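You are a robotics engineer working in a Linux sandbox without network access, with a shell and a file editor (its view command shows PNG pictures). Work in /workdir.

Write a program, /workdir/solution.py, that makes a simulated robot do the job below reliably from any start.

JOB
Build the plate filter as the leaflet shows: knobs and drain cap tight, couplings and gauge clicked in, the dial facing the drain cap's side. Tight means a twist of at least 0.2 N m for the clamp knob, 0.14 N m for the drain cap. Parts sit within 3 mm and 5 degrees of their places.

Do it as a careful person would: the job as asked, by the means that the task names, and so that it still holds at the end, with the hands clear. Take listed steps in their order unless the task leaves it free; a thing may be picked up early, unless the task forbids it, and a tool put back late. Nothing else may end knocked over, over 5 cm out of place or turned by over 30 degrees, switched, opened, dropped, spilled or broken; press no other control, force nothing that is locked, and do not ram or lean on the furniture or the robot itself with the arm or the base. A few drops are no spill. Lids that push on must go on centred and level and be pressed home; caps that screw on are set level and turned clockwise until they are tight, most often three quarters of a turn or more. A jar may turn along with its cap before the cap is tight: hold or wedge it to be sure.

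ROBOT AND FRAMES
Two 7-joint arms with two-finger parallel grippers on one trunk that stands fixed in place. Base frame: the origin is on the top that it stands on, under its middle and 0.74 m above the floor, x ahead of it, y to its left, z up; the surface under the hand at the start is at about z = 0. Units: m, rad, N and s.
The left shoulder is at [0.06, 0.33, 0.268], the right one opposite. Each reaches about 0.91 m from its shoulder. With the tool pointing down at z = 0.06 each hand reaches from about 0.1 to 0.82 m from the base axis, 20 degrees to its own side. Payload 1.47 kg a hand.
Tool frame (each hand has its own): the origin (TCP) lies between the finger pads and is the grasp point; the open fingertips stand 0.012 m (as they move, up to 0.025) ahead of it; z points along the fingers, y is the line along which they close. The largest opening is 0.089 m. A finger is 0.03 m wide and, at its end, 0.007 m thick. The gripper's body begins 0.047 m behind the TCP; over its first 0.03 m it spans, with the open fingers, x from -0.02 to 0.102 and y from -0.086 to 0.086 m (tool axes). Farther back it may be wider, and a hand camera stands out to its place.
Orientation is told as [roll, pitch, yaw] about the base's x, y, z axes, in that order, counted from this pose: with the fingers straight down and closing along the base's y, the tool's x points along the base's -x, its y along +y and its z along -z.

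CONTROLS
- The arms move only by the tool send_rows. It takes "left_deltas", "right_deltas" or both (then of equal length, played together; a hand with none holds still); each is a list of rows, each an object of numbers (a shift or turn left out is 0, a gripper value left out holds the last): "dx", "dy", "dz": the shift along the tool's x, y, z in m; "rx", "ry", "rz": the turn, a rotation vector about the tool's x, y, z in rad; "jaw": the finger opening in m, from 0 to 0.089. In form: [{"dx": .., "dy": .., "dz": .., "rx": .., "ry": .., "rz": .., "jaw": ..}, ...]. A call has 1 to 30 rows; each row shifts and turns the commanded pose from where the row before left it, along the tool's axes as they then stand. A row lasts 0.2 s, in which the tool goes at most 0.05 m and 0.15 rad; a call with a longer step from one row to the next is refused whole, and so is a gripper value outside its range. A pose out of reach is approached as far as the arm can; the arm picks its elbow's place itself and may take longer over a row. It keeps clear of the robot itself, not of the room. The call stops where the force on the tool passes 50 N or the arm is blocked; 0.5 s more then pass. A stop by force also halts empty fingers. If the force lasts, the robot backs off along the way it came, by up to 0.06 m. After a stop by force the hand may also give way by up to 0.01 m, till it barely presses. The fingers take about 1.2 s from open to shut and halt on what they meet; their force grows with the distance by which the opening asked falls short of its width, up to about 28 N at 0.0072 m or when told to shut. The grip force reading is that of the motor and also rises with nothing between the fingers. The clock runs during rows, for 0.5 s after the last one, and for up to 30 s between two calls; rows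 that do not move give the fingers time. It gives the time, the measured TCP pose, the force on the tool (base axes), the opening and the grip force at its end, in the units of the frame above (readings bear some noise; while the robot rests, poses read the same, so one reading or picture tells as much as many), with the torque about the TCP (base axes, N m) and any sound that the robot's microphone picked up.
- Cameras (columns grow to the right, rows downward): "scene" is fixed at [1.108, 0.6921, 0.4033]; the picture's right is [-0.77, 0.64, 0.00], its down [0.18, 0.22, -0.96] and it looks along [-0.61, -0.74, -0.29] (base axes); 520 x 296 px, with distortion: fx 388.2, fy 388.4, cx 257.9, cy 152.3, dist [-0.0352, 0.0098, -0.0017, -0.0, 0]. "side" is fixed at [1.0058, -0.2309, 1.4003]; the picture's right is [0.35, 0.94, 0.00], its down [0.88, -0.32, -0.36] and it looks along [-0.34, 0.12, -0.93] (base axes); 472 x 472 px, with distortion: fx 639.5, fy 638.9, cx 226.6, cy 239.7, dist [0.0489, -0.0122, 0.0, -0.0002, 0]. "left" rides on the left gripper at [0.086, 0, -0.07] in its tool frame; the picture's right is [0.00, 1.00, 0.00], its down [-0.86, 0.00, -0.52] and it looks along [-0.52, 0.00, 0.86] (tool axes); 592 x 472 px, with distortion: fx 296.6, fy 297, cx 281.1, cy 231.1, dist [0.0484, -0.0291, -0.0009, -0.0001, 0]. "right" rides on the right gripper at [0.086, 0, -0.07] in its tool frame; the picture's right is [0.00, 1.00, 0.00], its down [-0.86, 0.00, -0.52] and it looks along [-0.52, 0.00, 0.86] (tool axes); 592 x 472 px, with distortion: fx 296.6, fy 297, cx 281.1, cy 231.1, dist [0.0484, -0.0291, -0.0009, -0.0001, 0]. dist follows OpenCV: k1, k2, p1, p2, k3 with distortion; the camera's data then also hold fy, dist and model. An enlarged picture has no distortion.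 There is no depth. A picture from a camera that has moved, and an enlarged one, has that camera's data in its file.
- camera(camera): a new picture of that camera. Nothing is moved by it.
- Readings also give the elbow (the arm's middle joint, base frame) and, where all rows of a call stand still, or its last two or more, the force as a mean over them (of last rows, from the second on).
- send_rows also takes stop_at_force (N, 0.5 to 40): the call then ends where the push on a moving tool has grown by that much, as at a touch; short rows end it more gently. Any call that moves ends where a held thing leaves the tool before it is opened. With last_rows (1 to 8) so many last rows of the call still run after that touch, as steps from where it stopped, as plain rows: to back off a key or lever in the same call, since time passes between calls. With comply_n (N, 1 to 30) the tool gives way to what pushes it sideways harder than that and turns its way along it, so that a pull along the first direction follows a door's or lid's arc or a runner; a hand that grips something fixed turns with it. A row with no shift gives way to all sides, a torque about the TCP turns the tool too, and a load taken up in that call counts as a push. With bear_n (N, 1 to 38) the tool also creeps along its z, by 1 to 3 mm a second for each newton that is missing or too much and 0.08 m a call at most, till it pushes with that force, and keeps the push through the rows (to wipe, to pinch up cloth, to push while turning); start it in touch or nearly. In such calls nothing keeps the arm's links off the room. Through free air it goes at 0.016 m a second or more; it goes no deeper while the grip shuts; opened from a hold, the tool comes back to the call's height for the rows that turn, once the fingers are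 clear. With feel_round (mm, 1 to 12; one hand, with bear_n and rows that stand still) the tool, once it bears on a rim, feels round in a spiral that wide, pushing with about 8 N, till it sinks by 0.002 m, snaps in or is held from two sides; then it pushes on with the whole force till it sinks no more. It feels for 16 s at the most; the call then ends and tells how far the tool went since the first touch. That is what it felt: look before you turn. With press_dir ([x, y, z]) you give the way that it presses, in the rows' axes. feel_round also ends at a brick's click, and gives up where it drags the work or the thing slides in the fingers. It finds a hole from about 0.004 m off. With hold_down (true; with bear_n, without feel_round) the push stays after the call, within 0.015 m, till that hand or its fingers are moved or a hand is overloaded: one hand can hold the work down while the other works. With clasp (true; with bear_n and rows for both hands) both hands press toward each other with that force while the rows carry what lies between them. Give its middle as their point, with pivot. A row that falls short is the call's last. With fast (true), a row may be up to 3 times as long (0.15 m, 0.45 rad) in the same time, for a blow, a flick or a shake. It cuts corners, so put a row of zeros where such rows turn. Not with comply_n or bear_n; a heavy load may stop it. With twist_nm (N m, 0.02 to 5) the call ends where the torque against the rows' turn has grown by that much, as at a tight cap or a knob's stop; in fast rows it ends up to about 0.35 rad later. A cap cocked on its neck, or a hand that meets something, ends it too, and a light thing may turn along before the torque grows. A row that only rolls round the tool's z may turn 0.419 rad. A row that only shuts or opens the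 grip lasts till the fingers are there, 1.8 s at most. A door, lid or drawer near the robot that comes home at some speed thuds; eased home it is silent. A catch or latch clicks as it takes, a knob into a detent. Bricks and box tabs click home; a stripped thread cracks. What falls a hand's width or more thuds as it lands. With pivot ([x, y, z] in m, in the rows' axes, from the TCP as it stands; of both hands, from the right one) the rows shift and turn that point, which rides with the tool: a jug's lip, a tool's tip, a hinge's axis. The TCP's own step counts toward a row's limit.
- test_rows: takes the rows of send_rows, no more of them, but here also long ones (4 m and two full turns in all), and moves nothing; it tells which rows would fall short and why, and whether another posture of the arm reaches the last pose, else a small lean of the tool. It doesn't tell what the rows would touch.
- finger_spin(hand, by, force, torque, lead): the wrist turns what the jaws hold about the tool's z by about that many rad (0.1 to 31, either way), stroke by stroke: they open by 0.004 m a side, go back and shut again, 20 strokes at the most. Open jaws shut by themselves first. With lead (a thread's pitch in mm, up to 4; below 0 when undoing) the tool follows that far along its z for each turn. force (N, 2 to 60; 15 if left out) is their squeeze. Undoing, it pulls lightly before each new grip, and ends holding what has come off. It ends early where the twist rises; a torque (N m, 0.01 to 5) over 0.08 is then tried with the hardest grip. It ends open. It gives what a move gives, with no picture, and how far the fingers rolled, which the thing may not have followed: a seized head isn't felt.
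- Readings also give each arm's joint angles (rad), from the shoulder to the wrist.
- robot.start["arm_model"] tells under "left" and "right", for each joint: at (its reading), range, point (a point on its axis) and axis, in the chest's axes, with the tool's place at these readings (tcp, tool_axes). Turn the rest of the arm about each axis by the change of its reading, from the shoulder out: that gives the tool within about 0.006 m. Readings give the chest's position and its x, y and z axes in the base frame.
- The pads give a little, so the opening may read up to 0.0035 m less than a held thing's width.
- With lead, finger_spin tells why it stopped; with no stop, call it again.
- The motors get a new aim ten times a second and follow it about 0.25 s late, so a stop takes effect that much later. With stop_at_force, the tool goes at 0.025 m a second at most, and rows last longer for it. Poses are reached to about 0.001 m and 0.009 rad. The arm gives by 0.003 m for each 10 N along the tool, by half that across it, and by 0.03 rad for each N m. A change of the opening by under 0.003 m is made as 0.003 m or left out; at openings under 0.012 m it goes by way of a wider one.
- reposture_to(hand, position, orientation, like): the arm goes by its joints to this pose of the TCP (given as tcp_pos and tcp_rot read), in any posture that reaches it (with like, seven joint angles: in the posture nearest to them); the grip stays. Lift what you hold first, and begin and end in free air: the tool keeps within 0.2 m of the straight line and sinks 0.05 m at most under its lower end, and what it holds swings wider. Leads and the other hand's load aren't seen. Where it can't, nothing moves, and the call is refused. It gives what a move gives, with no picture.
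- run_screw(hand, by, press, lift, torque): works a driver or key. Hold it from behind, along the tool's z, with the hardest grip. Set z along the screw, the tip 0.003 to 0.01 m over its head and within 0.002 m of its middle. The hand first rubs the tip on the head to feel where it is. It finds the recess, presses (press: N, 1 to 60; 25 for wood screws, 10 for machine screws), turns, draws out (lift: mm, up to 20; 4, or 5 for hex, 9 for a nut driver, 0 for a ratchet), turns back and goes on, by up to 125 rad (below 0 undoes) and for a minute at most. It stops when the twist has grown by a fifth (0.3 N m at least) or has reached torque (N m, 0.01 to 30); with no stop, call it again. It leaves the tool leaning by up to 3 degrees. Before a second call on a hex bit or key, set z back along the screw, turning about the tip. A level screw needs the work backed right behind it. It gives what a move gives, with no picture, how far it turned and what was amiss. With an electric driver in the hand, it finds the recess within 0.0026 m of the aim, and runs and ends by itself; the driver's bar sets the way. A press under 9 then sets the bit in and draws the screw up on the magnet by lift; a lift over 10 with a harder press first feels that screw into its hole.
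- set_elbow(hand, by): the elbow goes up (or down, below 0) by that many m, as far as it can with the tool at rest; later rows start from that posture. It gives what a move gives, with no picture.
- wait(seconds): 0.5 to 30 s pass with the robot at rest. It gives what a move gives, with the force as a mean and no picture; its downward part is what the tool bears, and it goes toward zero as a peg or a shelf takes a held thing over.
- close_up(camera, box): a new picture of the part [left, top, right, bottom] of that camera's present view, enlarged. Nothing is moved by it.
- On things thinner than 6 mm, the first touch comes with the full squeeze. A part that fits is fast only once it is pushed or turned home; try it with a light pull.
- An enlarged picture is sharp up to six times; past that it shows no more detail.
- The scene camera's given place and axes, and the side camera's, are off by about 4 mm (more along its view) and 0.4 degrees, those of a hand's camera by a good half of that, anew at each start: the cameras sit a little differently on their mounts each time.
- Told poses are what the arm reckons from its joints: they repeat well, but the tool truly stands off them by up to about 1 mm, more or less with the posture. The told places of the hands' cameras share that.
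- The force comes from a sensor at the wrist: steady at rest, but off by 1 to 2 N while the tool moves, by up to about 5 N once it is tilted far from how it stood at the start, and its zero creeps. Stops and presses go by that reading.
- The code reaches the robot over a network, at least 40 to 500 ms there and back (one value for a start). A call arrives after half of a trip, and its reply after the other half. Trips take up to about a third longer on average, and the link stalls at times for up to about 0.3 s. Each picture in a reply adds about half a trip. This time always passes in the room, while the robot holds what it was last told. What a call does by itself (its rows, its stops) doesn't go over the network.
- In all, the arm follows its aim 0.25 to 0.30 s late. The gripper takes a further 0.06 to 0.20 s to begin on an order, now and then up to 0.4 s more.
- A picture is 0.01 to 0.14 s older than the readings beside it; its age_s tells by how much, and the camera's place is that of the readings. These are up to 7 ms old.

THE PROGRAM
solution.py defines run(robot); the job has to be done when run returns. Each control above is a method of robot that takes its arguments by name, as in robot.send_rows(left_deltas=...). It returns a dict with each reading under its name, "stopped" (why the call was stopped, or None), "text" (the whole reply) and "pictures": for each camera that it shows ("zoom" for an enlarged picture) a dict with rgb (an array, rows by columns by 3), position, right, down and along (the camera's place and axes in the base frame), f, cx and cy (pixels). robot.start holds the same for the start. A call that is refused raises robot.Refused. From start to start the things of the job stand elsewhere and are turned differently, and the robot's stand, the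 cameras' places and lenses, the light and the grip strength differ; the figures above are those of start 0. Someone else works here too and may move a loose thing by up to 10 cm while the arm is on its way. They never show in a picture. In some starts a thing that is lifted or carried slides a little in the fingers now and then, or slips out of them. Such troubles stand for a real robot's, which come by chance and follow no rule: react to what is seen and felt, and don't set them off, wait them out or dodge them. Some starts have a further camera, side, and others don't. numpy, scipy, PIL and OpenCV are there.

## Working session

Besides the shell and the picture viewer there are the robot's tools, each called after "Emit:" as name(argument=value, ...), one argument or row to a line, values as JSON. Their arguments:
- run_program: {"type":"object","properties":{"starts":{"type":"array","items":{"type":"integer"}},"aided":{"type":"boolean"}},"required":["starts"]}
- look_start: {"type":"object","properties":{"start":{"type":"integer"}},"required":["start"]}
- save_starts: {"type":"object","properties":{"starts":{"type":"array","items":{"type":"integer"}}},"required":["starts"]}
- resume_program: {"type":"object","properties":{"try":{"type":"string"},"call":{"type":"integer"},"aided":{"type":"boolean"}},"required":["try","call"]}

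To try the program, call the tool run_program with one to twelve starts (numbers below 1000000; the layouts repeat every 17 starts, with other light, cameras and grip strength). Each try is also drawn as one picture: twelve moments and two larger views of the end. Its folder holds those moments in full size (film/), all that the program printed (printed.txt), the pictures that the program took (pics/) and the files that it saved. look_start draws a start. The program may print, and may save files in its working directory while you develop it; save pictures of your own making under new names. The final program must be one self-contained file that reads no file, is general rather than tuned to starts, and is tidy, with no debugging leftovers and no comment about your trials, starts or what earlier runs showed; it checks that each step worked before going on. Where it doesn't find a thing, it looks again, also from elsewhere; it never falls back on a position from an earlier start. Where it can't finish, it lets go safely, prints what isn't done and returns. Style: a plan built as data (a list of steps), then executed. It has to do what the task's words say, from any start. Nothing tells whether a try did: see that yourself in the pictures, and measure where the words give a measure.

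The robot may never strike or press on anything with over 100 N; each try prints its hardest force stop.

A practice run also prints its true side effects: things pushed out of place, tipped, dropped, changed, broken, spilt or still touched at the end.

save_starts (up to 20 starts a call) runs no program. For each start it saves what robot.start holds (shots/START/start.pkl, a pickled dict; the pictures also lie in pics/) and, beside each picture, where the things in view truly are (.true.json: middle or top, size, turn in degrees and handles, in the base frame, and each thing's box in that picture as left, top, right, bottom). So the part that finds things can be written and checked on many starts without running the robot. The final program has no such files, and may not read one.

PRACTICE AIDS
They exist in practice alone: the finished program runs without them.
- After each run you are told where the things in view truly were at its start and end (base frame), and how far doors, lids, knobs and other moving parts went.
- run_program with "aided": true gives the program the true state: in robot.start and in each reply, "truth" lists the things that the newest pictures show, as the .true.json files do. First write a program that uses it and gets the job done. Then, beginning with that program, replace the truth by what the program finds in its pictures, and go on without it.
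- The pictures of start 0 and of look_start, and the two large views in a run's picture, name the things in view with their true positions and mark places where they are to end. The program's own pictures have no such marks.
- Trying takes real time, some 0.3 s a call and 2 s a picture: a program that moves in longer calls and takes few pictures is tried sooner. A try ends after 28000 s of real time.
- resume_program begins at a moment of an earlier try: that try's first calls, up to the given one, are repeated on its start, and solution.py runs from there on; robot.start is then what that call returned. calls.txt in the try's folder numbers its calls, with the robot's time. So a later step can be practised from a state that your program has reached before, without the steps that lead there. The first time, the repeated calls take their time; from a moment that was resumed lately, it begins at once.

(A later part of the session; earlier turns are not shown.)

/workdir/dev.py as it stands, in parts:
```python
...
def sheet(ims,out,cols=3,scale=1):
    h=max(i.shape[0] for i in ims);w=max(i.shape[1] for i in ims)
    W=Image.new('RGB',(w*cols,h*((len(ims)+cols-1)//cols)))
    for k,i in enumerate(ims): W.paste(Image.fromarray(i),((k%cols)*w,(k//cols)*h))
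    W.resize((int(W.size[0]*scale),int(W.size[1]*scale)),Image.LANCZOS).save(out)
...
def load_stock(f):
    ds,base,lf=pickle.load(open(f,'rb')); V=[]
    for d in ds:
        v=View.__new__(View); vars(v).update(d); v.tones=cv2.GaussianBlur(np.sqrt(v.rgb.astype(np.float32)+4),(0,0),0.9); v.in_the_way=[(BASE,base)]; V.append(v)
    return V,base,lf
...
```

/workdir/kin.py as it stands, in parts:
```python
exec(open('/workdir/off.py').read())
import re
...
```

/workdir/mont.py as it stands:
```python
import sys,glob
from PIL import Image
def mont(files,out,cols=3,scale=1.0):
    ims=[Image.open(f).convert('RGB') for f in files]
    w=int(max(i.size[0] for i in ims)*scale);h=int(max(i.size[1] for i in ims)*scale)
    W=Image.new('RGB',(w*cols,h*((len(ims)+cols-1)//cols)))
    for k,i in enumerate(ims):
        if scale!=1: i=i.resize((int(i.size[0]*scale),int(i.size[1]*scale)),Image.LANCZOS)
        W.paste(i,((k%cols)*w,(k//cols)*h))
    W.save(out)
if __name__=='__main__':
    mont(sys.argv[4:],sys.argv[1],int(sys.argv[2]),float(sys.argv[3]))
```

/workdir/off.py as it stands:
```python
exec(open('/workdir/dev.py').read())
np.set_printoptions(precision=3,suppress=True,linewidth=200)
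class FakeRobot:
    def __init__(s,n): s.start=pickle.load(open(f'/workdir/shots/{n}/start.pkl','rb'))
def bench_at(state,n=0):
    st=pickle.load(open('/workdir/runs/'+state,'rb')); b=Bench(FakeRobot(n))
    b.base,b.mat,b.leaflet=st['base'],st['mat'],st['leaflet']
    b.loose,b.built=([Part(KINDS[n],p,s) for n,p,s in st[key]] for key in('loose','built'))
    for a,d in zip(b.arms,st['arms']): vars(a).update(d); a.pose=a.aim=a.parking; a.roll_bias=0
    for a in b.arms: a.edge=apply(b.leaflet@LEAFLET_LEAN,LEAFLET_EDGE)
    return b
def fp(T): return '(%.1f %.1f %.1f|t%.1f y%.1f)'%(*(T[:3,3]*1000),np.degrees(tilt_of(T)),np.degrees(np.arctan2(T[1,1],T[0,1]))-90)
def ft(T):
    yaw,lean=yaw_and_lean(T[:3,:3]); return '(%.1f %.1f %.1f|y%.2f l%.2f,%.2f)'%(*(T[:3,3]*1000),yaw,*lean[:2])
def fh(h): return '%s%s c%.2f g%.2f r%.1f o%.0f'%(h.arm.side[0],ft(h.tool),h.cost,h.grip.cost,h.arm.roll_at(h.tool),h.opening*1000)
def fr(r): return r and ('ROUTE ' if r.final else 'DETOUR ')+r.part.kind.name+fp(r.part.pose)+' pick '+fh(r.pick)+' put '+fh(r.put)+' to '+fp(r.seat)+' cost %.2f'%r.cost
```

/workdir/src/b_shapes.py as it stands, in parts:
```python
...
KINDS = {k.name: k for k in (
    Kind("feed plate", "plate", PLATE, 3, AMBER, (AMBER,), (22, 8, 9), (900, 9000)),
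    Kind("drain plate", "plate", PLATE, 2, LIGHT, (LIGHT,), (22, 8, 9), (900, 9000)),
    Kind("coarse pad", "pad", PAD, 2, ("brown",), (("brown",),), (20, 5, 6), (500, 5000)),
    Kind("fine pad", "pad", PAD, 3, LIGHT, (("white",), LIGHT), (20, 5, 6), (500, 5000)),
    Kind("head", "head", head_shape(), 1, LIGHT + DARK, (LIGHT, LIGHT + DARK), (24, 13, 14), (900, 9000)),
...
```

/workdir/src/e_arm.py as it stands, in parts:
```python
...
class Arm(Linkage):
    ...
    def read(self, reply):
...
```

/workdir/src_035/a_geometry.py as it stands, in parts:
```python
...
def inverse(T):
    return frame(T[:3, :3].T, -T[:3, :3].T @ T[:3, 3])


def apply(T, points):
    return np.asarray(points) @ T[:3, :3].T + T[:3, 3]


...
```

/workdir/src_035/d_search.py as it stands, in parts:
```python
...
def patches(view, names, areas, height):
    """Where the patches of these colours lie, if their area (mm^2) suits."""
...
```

```bash
cd /workdir && for n in 10 14; do echo "== $n"; awk '/=== STEP 14/{p=1} /=== STEP 15/{p=0} p' runs/034_start$n/dbg.txt | grep -v "send1  " | sed -E "s/ q3 \S+ e\S+//; s/F\[[^]]*\] //; s/\['stopped in row ([0-9]+).*/STOP \1/" | cut -c1-170; done; ls runs/034_start10/fits | awk -F_ '$1>780 && $1<900' | tr '\n' ' '
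```

```text
== 10
 686  1132 1348 === STEP 14 knobs tight
 695  1151 1360 send6 {'stop_at_force': 4.5} r(500.2 -36.8 162.9|y2.369 l-0.005,-0.002) r-1.76 T0.01 w42.0 
 697  1157 1372 send14 {'twist_nm': 0.35} r(500.9 -37.8 162.7|y0.266 l-0.001,0.002) r0.29 T0.03 w27.5 
 705  1168 1381 send6 {'stop_at_force': 4.5} r(499.3 -121.2 163.2|y1.433 l0.000,0.002) r-1.00 T0.01 w42.0 
 707  1174 1394 send14 {'twist_nm': 0.33} r(500.7 -122.7 163.3|y-0.665 l-0.003,-0.004) r1.07 T0.04 w27.5 
 714  1187 1404 send6 {'stop_at_force': 4.5} r(500.6 -37.9 162.8|y1.306 l0.001,-0.002) r-0.73 T0.01 w42.0 
 716  1193 1416 send14 {'twist_nm': 0.35} r(500.4 -38.5 162.4|y-0.797 l0.001,-0.001) r1.31 T0.04 w27.5 
 722  1204 1424 send6 {'stop_at_force': 4.5} r(499.9 -121.2 163.4|y1.428 l0.002,-0.000) r-1.01 T0.02 w42.0 
 724  1210 1436 send14 {'twist_nm': 0.36} r(500.5 -122.6 162.7|y-0.674 l-0.000,-0.004) r1.07 T0.03 w27.5 
 732  1222 1446 send6 {'stop_at_force': 4.5} r(500.5 -37.3 161.7|y1.304 l0.000,-0.007) r-0.76 T0.02 w42.0 
 734  1228 1460 send14 {'twist_nm': 0.36} r(500.4 -38.9 161.5|y-0.798 l-0.004,-0.003) r1.30 T0.04 w27.5 
 742  1242 1470 send6 {'stop_at_force': 4.5} r(499.8 -121.4 163.7|y1.426 l0.002,0.002) r-1.02 T0.01 w42.0 
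 744  1248 1485 send14 {'twist_nm': 0.37} r(500.4 -122.6 163.0|y-0.681 l-0.001,-0.002) r1.06 T0.04 w27.5 
 750  1258 1493 send6 {'stop_at_force': 4.5} r(499.7 -37.2 162.1|y1.297 l-0.003,-0.002) r-0.76 T0.0 w42.0 
 752  1265 1511 send14 {'twist_nm': 0.34} r(499.6 -37.4 162.2|y-0.800 l-0.001,0.001) r1.27 T0.13 w26.7 
 758  1276 1521 send6 {'stop_at_force': 4.5} r(499.7 -121.1 162.3|y1.416 l-0.002,0.000) r-1.03 T0.01 w42.9 
 760  1284 1540 send14 {'twist_nm': 0.35} r(500.2 -122.1 162.3|y-0.214 l-0.005,-0.001) r0.60 T-0.17 w26.4 STOP 12
 766  1294 1548 send6 {'stop_at_force': 4.5} r(499.9 -37.0 161.3|y1.293 l0.007,0.000) r-0.79 T0.02 w42.3 
 768  1301 1567 send14 {'twist_nm': 0.48} r(499.4 -37.4 161.1|y-0.800 l0.006,0.003) r1.24 T0.27 w27.3 
 774  1313 1575 send6 {'stop_at_force': 4.5} r(500.0 -121.5 161.7|y1.882 l0.003,0.001) r-1.49 T0.03 w42.0 
 776  1316 1581 send14 {'twist_nm': 0.29} r(499.9 -121.7 161.9|y1.744 l0.005,0.003) r-1.37 T-0.18 w26.4 STOP 3
 782  1324 1588 send6 {'stop_at_force': 4.5} r(500.3 -38.1 160.8|y2.343 l-0.003,0.000) r-1.83 T0.02 w42.3 
 784  1328 1594 send14 {'twist_nm': 0.4} r(499.9 -37.6 160.9|y2.044 l-0.004,-0.000) r-1.54 T-0.13 w27.3 STOP 3
 792  1338 1603 send6 {'stop_at_force': 4.5} r(500.7 -121.0 162.2|y2.790 l-0.000,-0.000) r-2.39 T0.03 w42.9 
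 794  1342 1611 send14 {'twist_nm': 0.4} r(500.3 -122.1 162.3|y2.662 l-0.004,0.002) r-2.26 T-0.12 w26.7 STOP 3
 799  1348 1618 sight knob 0.68 (499.6 -122.7 121.6|t0.4 y-10.6) d [-0.2 -1.4  0.2] nv 1
 804  1355 1622 sight knob 0.33 (499.9 -37.7 120.2|t1.1 y-236.3) d [-0.4 -0.6 -0. ] nv 1
 810  1362 1629 sight knob 0.32 (499.7 -37.6 120.9|t0.9 y-234.3) d [-0.5 -0.5  0.6] nv 2
 810  1362 1629 TROUBLE Trouble('the knob is not on its rod')
 818  1373 1635 send6 {'stop_at_force': 4.5} r(500.5 -121.3 163.0|y2.950 l0.005,-0.001) r-2.54 T0.03 w42.3 
 820  1377 1644 send14 {'twist_nm': 0.35} r(500.3 -122.3 162.8|y2.630 l-0.002,-0.004) r-2.22 T-0.05 w26.7 STOP 3
 825  1384 1658 send14 {'twist_nm': 0.32} r(500.6 -122.3 162.6|y2.596 l-0.003,-0.004) r-2.18 T-0.13 w26.7 STOP 2
 831  1394 1674 send14 {'twist_nm': 0.38} r(500.0 -121.9 162.2|y2.049 l0.002,0.001) r-1.64 T-0.13 w26.7 STOP 6
 836  1400 1681 sight knob 0.69 (499.7 -122.6 121.8|t0.4 y-74.8) d [-0.2 -1.4  0.4] nv 1
== 14
 726   975 1357 === STEP 14 knobs tight
 730   984 1362 send6 {'stop_at_force': 4.5} r(499.9 -36.5 163.8|y1.509 l-0.000,-0.000) r-0.93 T0.0 w42.9 
 732   989 1373 send14 {'twist_nm': 0.36} r(500.6 -38.0 163.3|y-0.590 l0.001,-0.002) r1.12 T0.02 w27.7 
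 741  1002 1382 send6 {'stop_at_force': 4.5} r(497.4 -120.3 163.7|y1.936 l0.005,-0.000) r-1.50 T0.0 w42.9 
 743  1007 1394 send14 {'twist_nm': 0.35} r(501.4 -121.7 163.6|y-0.165 l-0.001,-0.007) r0.58 T0.02 w27.7 
 749  1017 1401 send6 {'stop_at_force': 4.5} r(500.1 -36.4 163.6|y1.514 l-0.005,-0.002) r-0.93 T0.01 w42.9 
 751  1023 1413 send14 {'twist_nm': 0.36} r(500.7 -38.0 163.1|y-0.591 l-0.002,-0.002) r1.11 T0.03 w27.7 
 758  1034 1422 send6 {'stop_at_force': 4.5} r(498.2 -119.8 163.4|y1.933 l0.004,0.001) r-1.51 T0.01 w42.9 
 760  1040 1434 send14 {'twist_nm': 0.38} r(501.4 -122.0 163.1|y-0.166 l0.004,-0.006) r0.56 T0.02 w27.7 
 766  1050 1441 send6 {'stop_at_force': 4.5} r(500.2 -36.4 163.6|y1.496 l0.000,0.003) r-0.94 T0.0 w42.9 
 768  1055 1453 send14 {'twist_nm': 0.36} r(500.5 -38.1 163.1|y-0.604 l0.005,0.002) r1.09 T0.02 w27.7 
 776  1067 1461 send6 {'stop_at_force': 4.5} r(497.8 -120.6 163.7|y1.934 l0.001,0.005) r-1.52 T0.0 w42.9 
 778  1072 1471 send14 {'twist_nm': 0.34} r(500.9 -121.8 162.9|y-0.167 l0.007,-0.001) r0.55 T0.03 w27.7 
 786  1084 1480 send6 {'stop_at_force': 4.5} r(500.7 -36.4 161.9|y1.497 l-0.005,-0.002) r-0.94 T0.0 w42.9 
 788  1090 1496 send14 {'twist_nm': 0.38} r(500.7 -38.2 161.7|y-0.601 l0.002,-0.001) r1.08 T0.26 w27.7 
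 795  1101 1505 send6 {'stop_at_force': 4.5} r(497.7 -120.6 162.3|y1.922 l-0.004,0.004) r-1.52 T0.0 w42.9 
 797  1109 1527 send14 {'twist_nm': 0.34} r(498.6 -121.7 162.5|y0.341 l-0.003,-0.005) r0.06 T-0.25 w26.4 STOP 12
 802  1115 1533 send6 {'stop_at_force': 4.5} r(499.6 -36.3 161.9|y1.498 l-0.000,-0.000) r-0.96 T0.0 w42.2 
 804  1119 1540 send14 {'twist_nm': 0.44} r(500.2 -36.1 161.5|y1.182 l-0.000,-0.000) r-0.66 T-0.34 w26.4 STOP 3
 812  1127 1547 send6 {'stop_at_force': 4.5} r(497.9 -120.1 162.1|y1.390 l-0.005,0.003) r-0.98 T0.01 w42.2 
 814  1130 1554 send14 {'twist_nm': 0.33} r(499.7 -120.6 161.9|y1.234 l-0.002,-0.007) r-0.82 T-0.27 w26.4 STOP 3
 819  1134 1559 sight knob 0.68 (500.4 -121.1 121.2|t0.4 y-94.8) d [ 2.8 -0.9 -0.2] nv 1
 825  1140 1564 sight knob 0.60 (500.5 -121.1 120.5|t0.9 y-94.6) d [ 2.8 -1.  -0.9] nv 2
 825  1140 1564 TROUBLE Trouble('the knob is not on its rod')
 831  1148 1568 send6 {'stop_at_force': 4.5} r(499.8 -36.0 162.5|y2.224 l0.003,-0.004) r-1.68 T0.0 w42.9 
 833  1151 1574 send14 {'twist_nm': 0.35} r(499.3 -36.8 162.6|y2.187 l-0.000,-0.000) r-1.65 T-0.29 w26.4 STOP 2
 839  1158 1585 send14 {'twist_nm': 0.38} r(500.5 -37.4 162.2|y3.130 l-0.002,-0.003) r-2.56 T-0.27 w26.4 STOP 3
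 843  1167 1604 send14 {'twist_nm': 0.51} r(500.3 -36.0 161.8|y1.041 l-0.001,0.003) r-0.53 T0.39 w27.7 
 848  1172 1610 sight knob 0.70 (500.4 -36.8 121.5|t0.8 y-2.0) d [ 0.1 -0.7  0.7] nv 1
0799_sightknob_68.jpg 0804_sightknob_33.jpg 0810_sightknob_32.jpg 0836_sightknob_69.jpg 0845_examinedrain_cap_81.jpg 0854_check_load_76.jpg 0855_check_base_78.jpg 0863_sightdrain_cap_78.jpg 0869_check_base_64.jpg 
```

```bash
cd /workdir && python mont.py /tmp/m.png 2 0.6 runs/034_start10/fits/0799_sightknob_68.jpg runs/034_start10/fits/0804_sightknob_33.jpg && python mont.py /tmp/m2.png 1 0.8 runs/034_start10/fits/0810_sightknob_32.jpg; awk '/=== STEP 11/{p=1} /=== STEP 14/{p=0} p' runs/034_start14/dbg.txt | grep -E "check_|sight|STEP|TROUBLE|settled" | cut -c1-150; for n in 1 2 3 5 6 7 9 10 11 12 13 14; do echo -n "$n: "; grep -E "check_base" runs/034_start$n/dbg.txt | sed -E 's/.*check_base (\S+) \((\S+) (\S+) (\S+)\|t\S+ y(\S+)\).*/\1:\2,\3,\5/' | tr '\n' ' '; echo; done
```

```text
 453   564  822 === STEP 11 head on the stack
 468   587  850 check_load 0.74 (498.6 -80.5 139.0|t0.4 y0.9) d [-0.6  0.3 -1.4] rot [ 0.3 -0.2  0.1]
 469   587  851 check_base 0.75 (499.1 -80.4 8.0|t0.0 y0.8) d [ 0.2  0.4 -0. ] rot [ 0.  0. -0.]
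 475   591  858 settled [0.55 0.03 0.3 ] 0.0094 q3 -0.06
 480   598  868 sight head 0.77 (500.0 -79.8 107.9|t0.3 y0.6) d [0.3 0.1 0.1] nv 1
 480   598  868 === STEP 12 first knob on its rod
 497   618  888 check_load 0.75 (500.5 -122.6 152.4|t0.8 y60.8) d [-0.4 -0.4  0.1] rot [-0.3 -0.   0.1]
 498   618  889 check_base 0.76 (498.5 -80.1 7.4|t0.0 y0.7) d [-0.5  0.3 -0.6] rot [ 0.  0. -0.]
 504   622  895 settled [ 0.8  -0.22  0.51] 0.0048 q3 -0.30
 558   732 1049 sight knob 0.68 (499.6 -122.6 123.0|t0.8 y-6.4) d [ 0.6 -0.2  0.4] nv 1
 558   732 1049 === STEP 13 second knob on its rod
 667   850 1172 check_load 0.75 (498.4 -38.3 152.7|t0.3 y-29.1) d [ 0.4  0.1 -0.1] rot [-0.3  0.3  0.2]
 668   850 1173 check_base 0.69 (498.9 -78.4 7.5|t0.0 y-1.7) d [ 0.4  1.7 -0.5] rot [ 0.  -0.  -2.5]
 674   853 1178 settled [-0.08  0.94  0.47] 0.0075 q3 0.09
 726   975 1357 sight knob 0.71 (500.1 -36.2 122.9|t0.2 y-93.3) d [-0.   0.3  0.3] nv 1
1: 0.77:499.5,-28.8,-0.1 0.71:499.8,-30.6,0.0 0.80:499.7,-28.8,-0.1 0.76:499.8,-30.3,-0.1 0.81:499.9,-28.8,-0.1 0.77:499.9,-30.6,-0.1 0.81:499.9,-29.0,-0.1 0.79:499.9,-30.5,-0.1 0.81:499.6,-29.0,-0.1 0.78:499.7,-30.6,0.0 0.80:499.6,-30.7,0.0 0.79:499.4,-30.4,-0.1 0.73:499.4,-30.0,-0.1 0.72:499.3,-30.1,-0.2 0.72:499.8,-28.8,-0.3 0.72:499.8,-29.0,-0.1 0.70:500.3,-29.2,0.0 0.64:500.3,-29.6,0.5 0.61:500.1,-28.8,-0.2 0.61:498.8,-30.2,0.0 
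2: 0.74:450.6,19.6,-0.1 0.73:449.6,18.2,-0.2 0.81:450.6,19.6,-0.0 0.78:449.3,18.7,-0.3 0.80:449.6,18.5,-0.2 0.78:449.7,18.5,-0.2 0.82:450.5,19.6,-0.1 0.78:449.5,18.6,-0.2 0.82:450.5,19.5,-0.0 0.78:449.3,19.0,-0.3 0.82:449.6,18.7,-0.3 0.82:449.3,19.0,-0.1 0.75:449.1,18.9,-0.3 0.77:449.4,19.0,-0.4 0.63:449.3,19.7,-0.6 0.71:450.4,19.6,0.0 0.76:450.8,19.3,0.0 0.71:449.2,19.5,-0.4 0.69:449.4,19.5,-0.5 0.62:449.8,18.8,-0.1 
3: 0.80:499.0,19.4,0.1 0.67:500.7,19.3,0.1 0.85:498.9,19.8,0.1 0.72:500.8,19.8,0.1 0.82:498.8,19.4,0.1 0.75:500.8,18.7,0.2 0.84:498.7,19.9,0.1 0.76:500.7,18.9,0.1 0.83:498.9,19.4,0.1 0.77:501.0,18.9,0.1 0.80:501.3,18.9,0.1 0.82:500.9,19.4,0.0 0.75:501.3,19.8,-0.0 0.76:501.2,20.0,-0.0 0.70:501.6,20.4,-0.1 0.59:498.8,19.2,0.2 0.78:499.8,18.8,0.2 0.60:500.9,20.6,0.1 0.55:501.7,20.4,-0.1 0.78:499.5,19.6,-0.1 
5: 0.78:500.3,-80.0,0.1 0.70:500.2,-80.9,0.3 0.83:500.1,-79.9,0.1 0.74:500.2,-80.7,0.2 0.82:500.0,-79.8,0.1 0.75:500.1,-80.8,0.2 0.82:500.3,-79.7,0.1 0.79:500.4,-80.5,0.2 0.83:500.2,-79.8,0.1 0.76:500.4,-80.8,0.2 0.82:500.2,-79.8,0.1 0.79:500.4,-80.1,0.1 0.72:500.5,-80.1,0.2 0.73:500.9,-80.5,0.1 0.71:500.5,-79.9,-0.1 0.70:500.2,-79.2,0.1 0.69:500.4,-80.7,0.3 0.69:500.5,-79.2,0.1 0.62:501.2,-80.4,0.1 0.62:499.9,-80.1,-0.0 
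6: 0.75:500.5,-79.7,-0.2 0.73:499.0,-80.5,-0.4 0.79:500.3,-79.5,-0.2 0.73:499.3,-80.3,-0.4 0.80:500.3,-79.3,-0.2 0.76:499.1,-80.0,-0.5 0.79:500.3,-79.3,-0.2 0.76:499.3,-80.4,-0.4 0.79:500.1,-79.5,-0.2 0.80:499.5,-79.4,-0.5 0.79:500.4,-79.2,-0.2 0.60:499.8,-79.4,-0.2 0.78:498.7,-79.0,-0.7 0.75:499.4,-79.4,-0.7 0.66:499.8,-78.8,-0.6 0.60:499.5,-78.7,-0.8 0.62:500.2,-79.6,-0.2 0.63:498.0,-79.0,-0.6 0.63:498.6,-78.6,-0.7 0.66:498.4,-79.0,-180.6 
7: 0.78:499.4,-79.4,-0.1 0.74:500.1,-80.4,-0.4 0.84:499.5,-79.5,-0.1 0.75:500.5,-79.7,-0.6 0.83:499.4,-79.4,-0.1 0.78:500.1,-80.3,-0.5 0.81:499.3,-79.3,-0.1 0.80:500.1,-80.3,-0.5 0.84:499.4,-79.3,-0.1 0.79:500.2,-80.3,-0.5 0.80:500.4,-80.2,-0.6 0.70:499.2,-79.8,-0.1 0.72:498.5,-79.6,-0.5 0.76:499.6,-79.4,-0.9 0.65:499.1,-79.0,-0.5 0.71:498.7,-80.2,-0.3 0.76:499.7,-80.1,-0.0 0.67:498.6,-79.5,-0.1 0.69:499.2,-79.0,-0.4 0.74:499.2,-80.1,-1.3 
9: 0.80:500.2,-81.0,-0.3 0.76:499.8,-80.9,-0.4 0.84:500.0,-80.8,-0.4 0.74:500.1,-81.4,0.1 0.84:500.0,-80.9,-0.3 0.75:500.3,-81.5,0.1 0.83:499.8,-81.0,-0.3 0.78:500.3,-81.8,0.2 0.83:500.1,-80.8,-0.3 0.77:500.2,-81.0,0.0 0.80:500.4,-81.7,0.1 0.78:500.1,-80.9,-0.1 0.74:499.3,-80.9,-0.6 0.77:500.5,-81.3,-0.1 0.73:500.6,-80.5,-0.6 0.66:500.9,-80.5,-0.7 0.76:501.2,-81.8,-0.2 0.69:500.0,-81.1,-0.2 0.71:500.1,-81.0,-0.3 0.59:500.9,-82.1,0.3 
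10: 0.73:499.9,-80.5,0.0 0.76:500.2,-80.7,0.1 0.78:499.7,-80.5,-0.0 0.74:500.1,-79.3,-0.1 0.78:500.0,-80.4,-0.0 0.79:500.1,-80.2,-0.0 0.76:499.7,-80.5,-0.0 0.78:499.6,-80.5,-0.0 0.82:500.3,-80.1,-0.0 0.82:500.0,-79.8,-0.1 0.58:499.9,-80.6,0.1 0.76:500.0,-79.4,-0.1 0.78:500.3,-79.4,-0.1 0.64:499.8,-80.2,-0.1 0.64:499.9,-81.2,0.0 0.60:500.1,-80.4,0.1 0.61:499.7,-79.6,-0.1 0.59:499.9,-80.4,0.1 0.53:500.6,-80.8,0.2 
11: 0.75:499.7,-81.2,0.1 0.69:499.9,-81.1,0.1 0.81:500.0,-81.0,0.0 0.73:500.0,-79.7,0.2 0.80:499.8,-80.9,0.1 0.76:499.8,-79.7,0.2 0.80:499.7,-81.1,0.1 0.77:500.1,-79.7,0.2 0.83:499.8,-81.1,0.1 0.76:500.1,-80.0,0.2 0.77:500.1,-79.7,0.1 0.79:500.0,-79.3,0.2 0.72:499.3,-81.1,-0.3 0.72:499.9,-79.8,0.1 0.69:500.2,-81.3,-0.3 0.69:499.4,-81.1,0.1 0.77:500.0,-82.5,0.1 
12: 0.74:499.7,119.5,-0.6 0.74:499.6,119.1,-0.5 0.82:499.9,118.7,-0.1 0.75:500.1,120.2,-0.6 0.82:500.2,118.6,-0.0 0.79:499.9,120.4,-0.6 0.83:500.0,118.9,-0.1 0.76:500.0,119.9,-0.6 0.84:500.2,118.9,-0.1 0.78:499.7,120.3,-0.6 0.76:499.8,119.4,-0.6 0.81:500.3,120.1,-0.6 0.65:498.9,120.7,-0.8 0.74:499.9,121.0,-0.7 0.63:500.0,121.7,-0.7 0.73:499.6,119.5,0.0 0.79:500.3,118.4,0.2 0.58:499.5,120.6,-0.1 0.62:499.4,121.1,-0.7 0.64:499.3,120.6,-0.6 
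13: 0.72:498.8,-80.4,-0.0 0.69:499.0,-80.6,0.6 0.76:499.0,-80.2,-0.1 0.70:498.9,-80.5,0.6 0.76:498.8,-80.3,-0.1 0.70:498.9,-80.5,0.5 0.75:498.9,-80.1,-0.1 0.71:498.8,-80.3,0.5 0.76:498.8,-80.4,-0.1 0.72:498.9,-80.3,0.5 0.74:498.5,-80.3,-0.1 0.74:498.0,-80.0,0.5 0.60:497.6,-80.2,-0.6 0.69:498.0,-80.8,0.3 0.68:498.3,-80.3,-0.4 0.63:497.8,-80.1,-0.3 0.55:498.6,-81.5,-0.0 0.56:498.6,-80.3,-0.0 0.60:498.6,-80.6,0.2 0.66:498.0,-81.0,-180.0 
14: 0.79:500.5,-79.0,-1.4 0.72:500.6,-79.2,-1.5 0.84:500.6,-79.1,-1.4 0.66:499.0,-80.7,0.8 0.82:500.6,-78.7,-1.4 0.70:498.9,-80.8,0.7 0.83:500.3,-78.9,-1.4 0.71:498.9,-80.8,0.9 0.67:500.5,-78.9,-1.3 0.70:498.8,-80.8,0.8 0.75:499.1,-80.4,0.8 0.76:498.5,-80.1,0.7 0.69:498.9,-78.4,-1.7 0.69:498.9,-80.7,0.6 0.65:500.1,-77.3,-1.6 0.62:501.0,-76.7,-1.4 0.71:501.8,-76.6,-1.6 0.40:501.5,-78.3,-1.3 0.73:499.4,-81.2,0.4 0.61:498.0,-79.5,-0.1 
```

View /tmp/m.png

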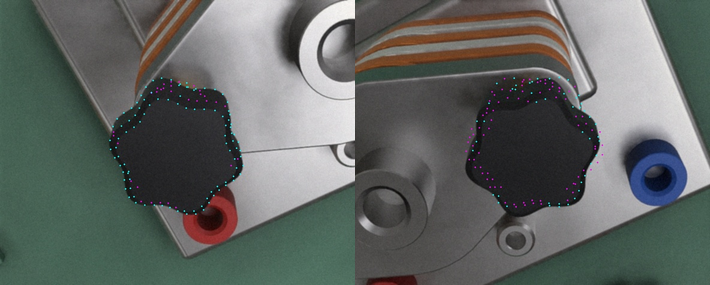

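```bash
cd /workdir && for n in 1 2 3 5 6 7 9 10 11 12 13 14; do echo -n "$n: "; grep -E " mount " runs/034_start$n/dbg.txt | sed -E 's/.*mount //; s/\] \[[^]]*\]$/]/' | tr '\n' '|'; echo; done; head -24 runs/034_start14/dbg.txt | cut -c1-200; cat src/c_fit.py | sed -n '/^def fit/,$p'; sed -n '/^def measure/,/^def overlap/p' src/d_search.py; grep -n "^LOOSE\|^COARSE\|^FINE" src/*.py
```

```text
1: [ 0.9 -0.5 -2.3] [-0.19 -0.02 -0.08]|[ 2.8 -0.8 -0.8] [-0.16 -0.   -0.17]|
2: [-1.1 -0.6  3.1] [-0.08 -0.07  0.01]|[-0.8  2.6 -0.2] [-0.1   0.24 -0.12]|
3: [-0.2 -0.3  1.5] [-0.22  0.35 -0.04]|[-0.8 -1.5 -0.3] [-0.05 -0.09  0.05]|
5: [-0.4 -2.1 -0.4] [ 0.03 -0.06 -0.13]|[0.7 0.5 2.7] [-0.24  0.25 -0.21]|
6: [ 2.  -0.  -6.8] [-0.23 -0.22  0.1 ]|[ 1.8 -0.9  5.1] [0.02 0.13 0.06]|
7: [ 2.7 -2.  -3.1] [-0.12 -0.31  0.43]|[ 1.6  1.8 -5.3] [-0.08  0.01 -0.13]|
9: [2.6 1.4 3.3] [-0.24  0.16 -0.05]|[-1.4 -0.5 -2.1] [0.09 0.   0.09]|
10: [0.6 0.8 0.2] [-0.15  0.21 -0.03]|[0.3 0.6 4.2] [ 0.16 -0.14 -0.09]|
11: [-0.1 -0.5  2.2] [ 0.03  0.01 -0.04]|[-0.  -0.1 -1.1] [ 0.08 -0.23 -0.1 ]|
12: [3.3 0.6 1.5] [-0.36  0.1   0.3 ]|[-2.  -1.3  0.2] [-0.1  -0.03  0.25]|
13: [-1.4  1.2 -2.3] [ 0.07  0.16 -0.52]|[ 0.1 -0.7  0.9] [-0.29  0.27  0.05]|
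14: [ 0.   1.1 -0.2] [-0.07  0.57 -0.64]|[-1.8 -0.6 -2.2] [-0.27 -0.28  0.81]|
   0     0    0 === STEP 0 bench surveyed
   7    12   10 find_base (499.9 -77.2 7.1|t0.1 y-0.1) 0.7745142319270678
  13    21   17  REPOSTURE trouble_with q3 -0.16 
  30    35   31  calibrate 0.70 (498.8 -80.6 7.6|t0.1 y0.7) d [-1.1 -3.4 -0.4] rot [0.  0.1 0.8]
  30    35   31  calibrate 0.70 (498.8 -80.6 7.6|t0.1 y0.6) d [-1.1 -3.4 -0.4] rot [0.  0.1 1.4]
  30    35   31  calibrate 0.70 (498.8 -80.6 7.6|t0.1 y0.7) d [-1.1 -3.4 -0.4] rot [0.  0.1 0.2]
  30    35   31  calibrate 0.70 (498.8 -80.6 7.6|t0.1 y0.7) d [-3.6 -3.4 -0.4] rot [0.  0.1 0.8]
  30    35   32  calibrate 0.70 (498.8 -80.6 7.6|t0.1 y0.7) d [ 1.4 -3.4 -0.4] rot [0.  0.1 0.8]
  30    35   32 mount [ 0.   1.1 -0.2] [-0.07  0.57 -0.64] [1.4304 1.3679 1.4045]
  45    46   43  REPOSTURE trouble_with q3 -0.40 
  50    55   49  REPOSTURE trouble_with q3 1.21 
  53    60   52  REPOSTURE trouble_with q3 -0.07 
  75    77   70  calibrate 0.71 (500.4 -78.0 7.2|t0.1 y-1.3) d [ 1.6  2.6 -0.8] rot [ 0.1 -0.  -2. ]
  75    77   70  calibrate 0.71 (500.4 -78.0 7.2|t0.1 y-1.3) d [ 1.6  2.6 -0.8] rot [ 0.1 -0.  -1.4]
  75    77   70  calibrate 0.71 (500.4 -78.0 7.2|t0.1 y-1.3) d [ 1.6  2.6 -0.8] rot [ 0.1 -0.  -2.7]
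  75    77   70  calibrate 0.71 (500.4 -78.0 7.2|t0.1 y-1.3) d [-0.9  2.6 -0.8] rot [ 0.1 -0.  -2. ]
  75    77   71  calibrate 0.71 (500.4 -78.0 7.2|t0.1 y-1.3) d [ 4.1  2.6 -0.8] rot [ 0.1 -0.  -2. ]
  75    77   71 mount [-1.8 -0.6 -2.2] [-0.27 -0.28  0.81] [1.2418 1.1885 1.2019]
  92    87   86 leaflet (333.2 -130.2 0.0|t0.0 y-1.3) cpu3.2
  92    87  252 stock cpu33.9 MISSING ['knob', 'red coupling', 'blue coupling'] feed plate 0.68 (536.9 -414.0 16.4|t1.5 y-1.3); feed plate 0.65 (537.0 -268.9 16.8|t1.6 y-1.3); fine pad 0.62 (563.3 150
 123   140  310 stock cpu17.0 MISSING [] feed plate 0.68 (536.9 -414.0 16.4|t1.5 y-1.3); feed plate 0.65 (537.0 -268.9 16.8|t1.6 y-1.3); fine pad 0.62 (563.3 150.3 17.3|t3.3 y-2.1); coarse pad 0.59 (5
 123   140  310 === STEP 1 layer 1: feed plate on the rods
 123   140  310 ROUTE feed plate (537.0 -268.9 16.8|t1.6 y-1.3) pick r(536.4 -268.7 39.9|y1.548 l-0.007,-0.026) c0.08 r-1.2 o71 put r(500.4 -78.0 60.8|y1.548 l-0.000,-0.000) c0.25 r-0.9 o63 g0.00 cpu0
 131   167  326 examine feed plate 0.64 (536.7 -269.2 16.5|t0.6 y-1.6) d [-0.3 -0.4 -0.4] nv 2
def fit(shape, pose, views, slack, scales=COARSE, axes=np.eye(3), calibrate=False):
    """Move a shape's pose till its edges lie on those of the pictures. Gives the pose and a score, 0 to 1.

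    slack holds how far the first guess may be off: three shifts and three turns along the axes given.
    With calibrate, the views' common camera mounting is corrected as well.
    """
    slack = np.concatenate([slack, [4 * MM] * 3, [0.008] * 3] if calibrate else [slack])
    basis = np.kron(np.eye(len(slack) // 3), axes)
    prior, gone, score = basis @ np.diag(slack ** -2.0) @ basis.T, np.zeros(len(slack)), 0.0
    for scale in np.maximum(scales, shape.rough):
        matches = [m for m in (EdgeMatch(shape, pose, v, 3 * scale) for v in views) if m.count]
        if sum(m.count for m in matches) < 15:
            return pose, 0.0
        for _ in range(5):
            middle = apply(pose, shape.middle)
            normal, push, support = prior, -prior @ gone, []
            for m in matches:
                gap, weight, vote, world, way = m.pull(pose, scale)
                J = [way, np.cross(world - middle, way)]
                if calibrate:
                    camera = m.view.camera[:3, :3]
                    J += [-way @ camera, -np.cross(world - m.view.eye, way) @ camera]
                J = np.hstack(J)
                weight = weight / (2.5 * scale) ** 2
                normal = normal + J.T @ (J * weight[:, None])
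                push = push + J.T @ (gap * weight)
                support.append(vote)
            step = np.linalg.solve(normal, push)
            gone += step
            R = turn(step[3:6])
            pose = frame(R, middle + step[:3] - R @ middle) @ pose
            if calibrate:
                for view in views:
                    view.camera = view.camera @ frame(turn(step[9:]), step[6:9])
            score = float(np.concatenate(support).mean())
    return pose, score
def measure(kind, guess, views, scales=COARSE, slack=LOOSE):
    """A Part fitted to the pictures from a guess at its pose, scored by its edges and its colour."""
    pose, score = fit(kind.shape, guess, views, slack, scales)
    colour_hidden = kind.family == "gauge" and abs(pose[2, 2]) > 0.8
    share = 1.0 if colour_hidden else colour_share(kind, pose, views) / 0.6
    return Part(kind, right_way_round(kind, pose, views), score * min(1.0, share))


def polished(part, views):
    """The best fit close about a part's pose: a shadow or a highlight may have drawn the first one aside."""
    for _ in range(2):
        about = frame(p=part.middle)
        jolts = [frame(p=Z * side * 3 * MM) for side in (-1, 1)]
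        jolts += [spun(about, side * 0.13) @ inverse(about) for side in (-1, 1) if part.kind.family != "pad"]
        best = max((measure(part.kind, jolt @ part.pose, views, FINE) for jolt in jolts), key=lambda p: p.score)
        if best.score < part.score + 0.02:
            break
        part = best
    return part


def levelled(pose):
    """A pose that is upright but for the error of measuring, made quite upright."""
    return frame(swing(pose[:3, 2], Z) @ pose[:3, :3], pose[:3, 3]) if angle_between(pose[:3, 2], Z) < 0.035 else pose


def recognise(kind, place, views, level, reach):
    """The best fit of a kind of part about a place, as a Part."""
    views = [v for v in views if v.shows(place + 0.012 * np.array([X, Y, -X, -Y])).sum() >= 3]
    views = sorted(views, key=lambda v: np.linalg.norm(v.project(place)[0] - np.array(v.rgb.shape[1::-1]) / 2))[:3]
    if not views:
        return Part(kind, frame(p=place))
    shifts = shift_grid(reach, np.array([-8, -2, 3, 8]) * MM if len(views) > 1 else [0])
    guesses = sorted((sweep(kind.shape, resting(kind, R, place, level), views, shifts) for R in rests(kind)), key=lambda g: -g[0])
    part = max((measure(kind, guess, views, COARSE[1:4]) for _, guess in guesses[:4]), key=lambda p: p.score)
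    return polished(part, views) if 0.35 < part.score < 0.7 else part


def overlap(a, b):
src/c_fit.py:122:COARSE = (3 * MM, 1.6 * MM, 0.8 * MM, 0.4 * MM, 0.25 * MM)
src/c_fit.py:123:FINE = COARSE[1:]
src/d_search.py:148:LOOSE = np.array([5 * MM] * 3 + [0.15, 0.15, 0.2])
```

```bash
cd /workdir && sed -n '1,66p;189,221p' src/d_search.py; cat t1.py; ls runs/034_start11/stock*; grep -h "sight \(red\|blue\|gauge\)" runs/034_start*/dbg.txt | awk '{print $5, ($5=="gauge")?$6:$7, $NF}' | sort | awk '{a[$1]=a[$1]" "$2"/"$3} END{for(k in a) print k,a[k]}'; awk '/=== STEP 17/{p=1} p' runs/034_start11/dbg.txt | grep -v "send1  " | cut -c1-220 | head -60
```

```text
# ---------------------------------------------------------------- searching pictures

MAT_COLOUR = np.array([113.0, 145.0, 125.0])
PALETTE = (     # name, log(red / green), log(blue / green), green; with the mat brought to its own colour
    ("green", -0.25, -0.15, 145), ("green", -0.38, -0.2, 100), ("green", -0.32, -0.18, 55), ("green", -0.2, -0.12, 185),
    ("orange", 0.46, -0.68, 138), ("orange", 0.62, -1.0, 90), ("brown", 0.25, -0.35, 131),
    ("yellow", 0.12, -0.8, 190), ("yellow", 0.17, -1.2, 110), ("yellow", 0.1, -0.9, 70),
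    ("red", 0.75, -0.05, 80), ("red", 1.2, 0.0, 40), ("blue", -0.4, 0.45, 110), ("blue", -0.7, 0.8, 55),
    ("white", 0, -0.04, 225), ("steel", 0, 0, 135), ("grey", 0, 0.02, 82), ("black", -0.03, 0, 40),
)
COLOUR_NAMES = np.array([entry[0] for entry in PALETTE])


def colour_features(rgb):
    log = np.log(np.asarray(rgb, np.float32) + 2)
    return np.stack([log[..., 0] - log[..., 1], log[..., 2] - log[..., 1], 0.3 * log[..., 1]], axis=-1)


def balanced(view):
    """The picture with its camera's colour cast taken out, and its own exposure if the mat shows in it."""
    rgb = cv2.GaussianBlur(view.rgb.astype(np.float32), (0, 0), 1.0) * view.gains
    sample = rgb[::4, ::4].reshape(-1, 3)
    mat = np.linalg.norm((colour_features(sample) - colour_features(MAT_COLOUR))[:, :2], axis=1) < 0.07
    return rgb * (MAT_COLOUR[1] / np.percentile(sample[mat, 1], 60) if mat.mean() > 0.04 else 1)


def shade_mask(view):
    """Small spots that are much darker than a dark ground, as round a black thing on the bench top."""
    grey = cv2.GaussianBlur(view.rgb.mean(axis=2).astype(np.float32), (0, 0), 1.5)
    size = int(0.012 * view.f / view.eye[2]) | 1
    ground = cv2.morphologyEx(grey, cv2.MORPH_CLOSE, np.ones((size, size)))
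    spots = ((grey < 0.72 * ground) & (colour_mask(view, DARK) > 0)).astype(np.uint8)
    return cv2.morphologyEx(spots, cv2.MORPH_CLOSE, np.ones((size, size)))


def colour_mask(view, names):
    if names == ("shade",):
        return shade_mask(view)
    if view.labels is None:
        centres = np.array([(r, b, 0.3 * np.log(g + 2)) for _, r, b, g in PALETTE], np.float32)
        view.labels = np.argmax(colour_features(balanced(view)) @ centres.T - 0.5 * np.sum(centres ** 2, axis=1), axis=-1)
    return np.isin(COLOUR_NAMES, names)[view.labels].astype(np.uint8)


def mat_gains(views, base):
    """Channel gains that bring the mat, as one camera sees it, to its own colour."""
    grid = np.array(list(itertools.product(range(MAT[0] + 9, MAT[1], 12), range(MAT[2] + 9, MAT[3], 12), [0])))
    points = apply(base, grid * MM)
    colours = np.vstack([v.sample(v.rgb, v.project(points)[0][None])[0][v.shows(points)] for v in views]).astype(float)
    green = colours[:, 1] > 0.54 * (colours[:, 0] + colours[:, 2])
    return (MAT_COLOUR / np.median(colours[green] if green.sum() > 50 else colours, axis=0)).astype(np.float32)


def patches(view, names, areas, height):
    """Where the patches of these colours lie, if their area (mm^2) suits."""
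    mask = cv2.morphologyEx(colour_mask(view, names), cv2.MORPH_CLOSE, np.ones((3, 3)))
    _, _, stats, centres = cv2.connectedComponentsWithStats(mask)
    places = view.on_level(centres[1:], height)
    rays = places - view.eye
    depth = rays @ view.camera[:3, 2]
    area = stats[1:, cv2.CC_STAT_AREA] * (depth / view.f / MM) ** 2 * depth / np.abs(rays[:, 2])
    return places[(area > areas[0]) & (area < areas[1]) & view.shows(places)]


def overlap(a, b):
    """Whether two parts would take up the same room."""
    return any(p.kind.shape.distance(apply(inverse(p.pose), q.middle)) < 5 * MM for p, q in ((a, b), (b, a)))


def find_parts(views, kinds, base, leaflet, known=(), least=0.42):
    """Search the pictures for loose parts of these kinds, best first, leaving out what is known."""
    level, found = base[2, 3], []
    for kind in kinds:
        places = [p for names in kind.cues for v in views for p in patches(v, names, kind.blob, level + 0.012)]
        tried = []
        for place in places:
            x, y, _ = apply(inverse(base), place) / MM
            off_bench = not (MAT[0] - 150 < x < MAT[1] + 55 and MAT[2] - 70 < y < MAT[3] + 80)
            behind = leaflet is not None and np.all(np.abs(apply(inverse(leaflet), place)[:2] + (0.2, 0)) < (0.2, 0.215))
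            on_port = kind.family == "coupling" and np.hypot(x - PORT_X, abs(y) - PORT_SPAN) < 16
            if off_bench or behind or on_port or any(flat_distance(place, p) < 0.008 for p in tried):
                continue
            if any(p.score > 0.6 and p.kind.shape.distance(apply(inverse(p.pose), place)) < 2 * MM
                   for p in (*known, *found) if kind.family != "head" or p.kind.family != "plate" or p in known):
                continue
            tried.append(place)
            on_base = BASE.distance(np.array([x, y, 10]) * MM) < 0
            part = recognise(kind, place, views, level + on_base * BASE_TOP * MM, 0.02 if kind.family in ("head", "knob") else 0.012)
            if part.score > least and BASE.distance(apply(inverse(base), part.middle)) > 2 * MM:
                found.append(part)
    chosen = []
    for part in sorted(found, key=lambda p: -p.score):
        if not any(overlap(part, other) for other in (*known, *chosen)):
            chosen.append(part)
    return chosen


exec(open('dev.py').read())
np.set_printoptions(precision=3,suppress=True)
for f in sys.argv[1:]:
    V,base,lf=load_stock(f); n=int(f.split('start')[1].split('/')[0])
    t=time.time();P=find_parts(V,KINDS.values(),base,lf);print(f,'%.1fs'%(time.time()-t))
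    compare(P,truth(n%17),verbose=len(sys.argv)<4)
runs/034_start11/stock0085.pkl
runs/034_start11/stock0880.pkl
runs/034_start11/stock0915.pkl
runs/034_start11/stock0947.pkl
gauge  0.14/2 0.51/1 0.56/1 0.57/1 0.57/1 0.57/1 0.58/1 0.58/1 0.58/1 0.58/1 0.58/1 0.60/1 0.60/1 0.60/1 0.60/1 0.61/1 0.62/1 0.62/1 0.63/1 0.64/1 0.65/1 0.65/1 0.66/1 0.66/1 0.67/1 0.67/1 0.67/1 0.68/1 0.69/1 0.69/1 0.70/1 0.70/1 0.70/1 0.70/1 0.71/1 0.71/1 0.72/1 0.72/1 0.72/1 0.72/1 0.73/1 0.74/1 0.76/1
red  0.00/1 0.00/2 0.32/2 0.47/1 0.51/1 0.52/1 0.53/1 0.68/1 0.70/1 0.72/1 0.73/1 0.73/1 0.73/1 0.75/1 0.75/1
blue  0.64/1 0.66/1 0.66/1 0.67/1 0.68/1 0.69/1 0.69/1 0.69/1 0.71/1 0.74/1 0.74/1
 785  1113 1556 === STEP 17 red coupling in its port
 785  1113 1556 ROUTE red coupling (618.9 -85.2 17.0|t89.1 y-14.0) pick r(645.7 -91.8 39.4|y-0.247 l0.056,0.240) c0.62 r0.5 o35 put r(569.6 -165.3 64.2|y1.741 l1.290,0.222) c1.00 r-2.4 o27 g0.45 cpu0.5
 791  1120 1563 examine red coupling 0.67 (619.3 -86.1 17.7|t90.9 y-13.9) d [ 0.4 -0.8  0. ] nv 2
 791  1120 1563 examine red coupling 0.67 (619.3 -86.1 17.7|t90.9 y-13.8) d [ 0.  -0.   0.1] nv 2
 791  1120 1563 polished red coupling 0.67 (619.3 -86.1 17.7|t90.9 y-13.9) cpu0.2
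 791  1120 1564 ROUTE red coupling (619.3 -86.1 17.7|t90.9 y-13.9) pick r(646.8 -92.7 39.3|y-0.241 l0.062,0.271) c0.79 r0.4 o35 put r(569.6 -165.3 64.2|y1.741 l1.290,0.222) c1.00 r-2.4 o27 g0.45 cpu0.4
 794  1126 1567 send9 {'stop_at_force': 4.5} r(647.5 -92.6 40.3|y-0.239 l0.062,0.274) r0.45 q3 -0.2 e0.38 F[0.  0.2 0.7] T0.0 w34.3 
 801  1136 1583 check_load 0.77 (566.8 -143.4 52.6|t0.7 y-80.1) d [ 0.2 -0.7 -0.3] rot [-0.   0.7  0. ]
 802  1136 1584 check_base 0.69 (499.4 -81.1 7.1|t0.0 y0.1) d [-0.8  0.2 -0.9] rot [-0.  -0.   0.4]
 808  1139 1593 settled [ 0.91  0.18 -0.18] 0.0046 q3 0.40
 809  1141 1597 send8 {'stop_at_force': 3.5} r(569.9 -164.2 70.9|y1.759 l1.286,0.224) r-2.48 q3 0.4 e0.42 F[-0.5  0.4  0.6] T-0.04 w19.6 ['stopped in row 6 (right hand): FORCE']
 810  1158 1646 send1 {'bear_n': 9.0, 'feel_round': 3.0, 'press_dir': ''} r(569.1 -163.6 66.1|y1.780 l1.292,0.254) r-2.48 q3 0.4 e0.42 F[ 3.7 -4.7  8.6] T-0.07 w19.6 ['the right tool went since the first touch: [-0.0008,
 818  1168 1657 sight red coupling 0.52 (565.7 -143.0 37.6|t0.2 y-78.4) d [ 0.9 -1.4 -0.1] nv 1
 818  1168 1657 === STEP 18 red coupling clicked in
 822  1174 1662 check_base 0.77 (500.0 -82.5 6.8|t0.0 y0.1) d [ 0.6 -1.4 -1.2] rot [-0.  0. -0.]
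 825  1178 1664 send6 {'stop_at_force': 4.5} r(566.0 -144.5 94.7|y-0.842 l-0.001,0.004) r1.09 q3 -0.3 e0.52 F[0.1 0.  0.7] T0.0 w26.8 
 827  1181 1666 send5 {'stop_at_force': 3.5} r(566.0 -144.0 81.2|y-0.842 l-0.001,0.004) r1.09 q3 -0.3 e0.51 F[0.3 0.  0.9] T0.0 w11.5 
 844  1196 1705 PUSH (False, np.float64(-0.015487910749542338))
 848  1200 1708 sight red coupling 0.00 (567.5 -145.6 14.4|t0.9 y-78.5) d [ 1.1 -1.1 -0.4] nv 1
 856  1207 1714 sight red coupling 0.00 (566.0 -144.7 14.2|t0.9 y-78.4) d [-0.2 -0.1 -0.6] nv 2
 856  1207 1715 TROUBLE Trouble('the red coupling did not stay in its seat')
 866  1216 1723 sight red coupling 0.32 (565.3 -143.7 32.0|t0.8 y-0.3) d [-0.7  0.3  1.7] nv 2
 880  1228 1735 stock cpu0.2 MISSING ['red coupling'] gauge 0.69 (468.5 277.6 17.6|t89.5 y-245.1); blue coupling 0.43 (399.3 50.8 2.2|t85.1 y-165.7)
 915  1256 1763 stock cpu0.4 MISSING ['red coupling'] gauge 0.69 (468.5 277.6 17.6|t89.5 y-245.1); blue coupling 0.43 (399.3 50.8 2.2|t85.1 y-165.7)
 947  1277 1785 stock cpu0.4 MISSING ['red coupling'] gauge 0.69 (468.5 277.6 17.6|t89.5 y-245.1); blue coupling 0.43 (399.3 50.8 2.2|t85.1 y-165.7)
 947  1277 1785 TROUBLE Hopeless('no red coupling is to be seen')
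 949  1280 1786 GAVE UP
```

```bash
cd /workdir && grep "sight red" runs/034_start*/dbg.txt | cut -c1-140; cat > /tmp/v.py <<'E'
exec(open('/workdir/off.py').read())
V,base,lf=load_stock('runs/034_start11/stock0880.pkl')
k=KINDS['red coupling']; print(k.cues,k.blob)
ims=[]
for v in V:
    pl=patches(v,k.cues[0],(1,1e5),base[2,3]+0.012); print(((apply(inverse(base),pl))*1000).round(0).tolist(), ((apply(inverse(base),patches(v,k.cues[0],k.blob,base[2,3]+0.012)))*1000).round(0).tolist())
    ims.append(v.rgb)
sheet(ims,'/tmp/m.png',3,0.7)
E
python /tmp/v.py
```

```text
runs/034_start1/dbg.txt: 889  1620 2063 sight red coupling 0.53 (566.0 -88.5 34.7|t1.2 y-75.5) d [-0.   1.8 -0.4] nv 1
runs/034_start10/dbg.txt: 966  1654 2086 sight red coupling 0.47 (565.6 -144.4 34.3|t2.3 y-81.4) d [-0.4  0.3 -0.1] nv 1
runs/034_start11/dbg.txt: 818  1168 1657 sight red coupling 0.52 (565.7 -143.0 37.6|t0.2 y-78.4) d [ 0.9 -1.4 -0.1] nv 1
runs/034_start11/dbg.txt: 848  1200 1708 sight red coupling 0.00 (567.5 -145.6 14.4|t0.9 y-78.5) d [ 1.1 -1.1 -0.4] nv 1
runs/034_start11/dbg.txt: 856  1207 1714 sight red coupling 0.00 (566.0 -144.7 14.2|t0.9 y-78.4) d [-0.2 -0.1 -0.6] nv 2
runs/034_start11/dbg.txt: 866  1216 1723 sight red coupling 0.32 (565.3 -143.7 32.0|t0.8 y-0.3) d [-0.7  0.3  1.7] nv 2
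runs/034_start12/dbg.txt: 836  1413 1912 sight red coupling 0.73 (565.7 57.6 34.0|t1.9 y-72.3) d [-0.2 -0.3  0.5] nv 1
runs/034_start13/dbg.txt: 835  1240 1747 sight red coupling 0.73 (563.9 -142.6 36.6|t3.6 y-80.9) d [-1.5  2.4  0.3] nv 1
runs/034_start14/dbg.txt:1019  1465 2015 sight red coupling 0.51 (566.5 -138.9 37.2|t1.0 y-80.7) d [0.3 1.9 0.6] nv 1
runs/034_start2/dbg.txt: 843  1236 1745 sight red coupling 0.68 (516.1 -42.0 36.0|t2.4 y-64.0) d [ 0.8 -0.1  0.4] nv 1
runs/034_start3/dbg.txt: 856  1392 1847 sight red coupling 0.75 (564.9 -42.7 35.9|t3.3 y-76.1) d [-1.   0.8  0.9] nv 1
runs/034_start5/dbg.txt: 894  1263 1758 sight red coupling 0.70 (566.5 -141.6 37.9|t3.4 y-79.9) d [0.1 2.2 1. ] nv 1
runs/034_start6/dbg.txt: 906  1282 1785 sight red coupling 0.73 (563.9 -141.8 36.6|t2.5 y33.2) d [-0.5 -0.6  0.7] nv 1
runs/034_start7/dbg.txt: 866  1263 1698 sight red coupling 0.72 (564.9 -141.7 35.2|t1.8 y-85.6) d [-0.5  0.8  0.3] nv 1
runs/034_start9/dbg.txt: 815  1347 1773 sight red coupling 0.75 (566.4 -143.7 35.7|t2.7 y59.8) d [ 0.4 -0.7  1. ] nv 1
(('red',),) (70, 900)
[] []
[[-211.0, -125.0, 12.0], [-208.0, -111.0, 12.0], [-232.0, -124.0, 12.0], [-207.0, -95.0, 12.0]] []
[] []
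[] []
[] []
[[-224.0, 90.0, 12.0], [-251.0, 144.0, 12.0], [-211.0, 169.0, 12.0]] [[-224.0, 90.0, 12.0], [-211.0, 169.0, 12.0]]
```

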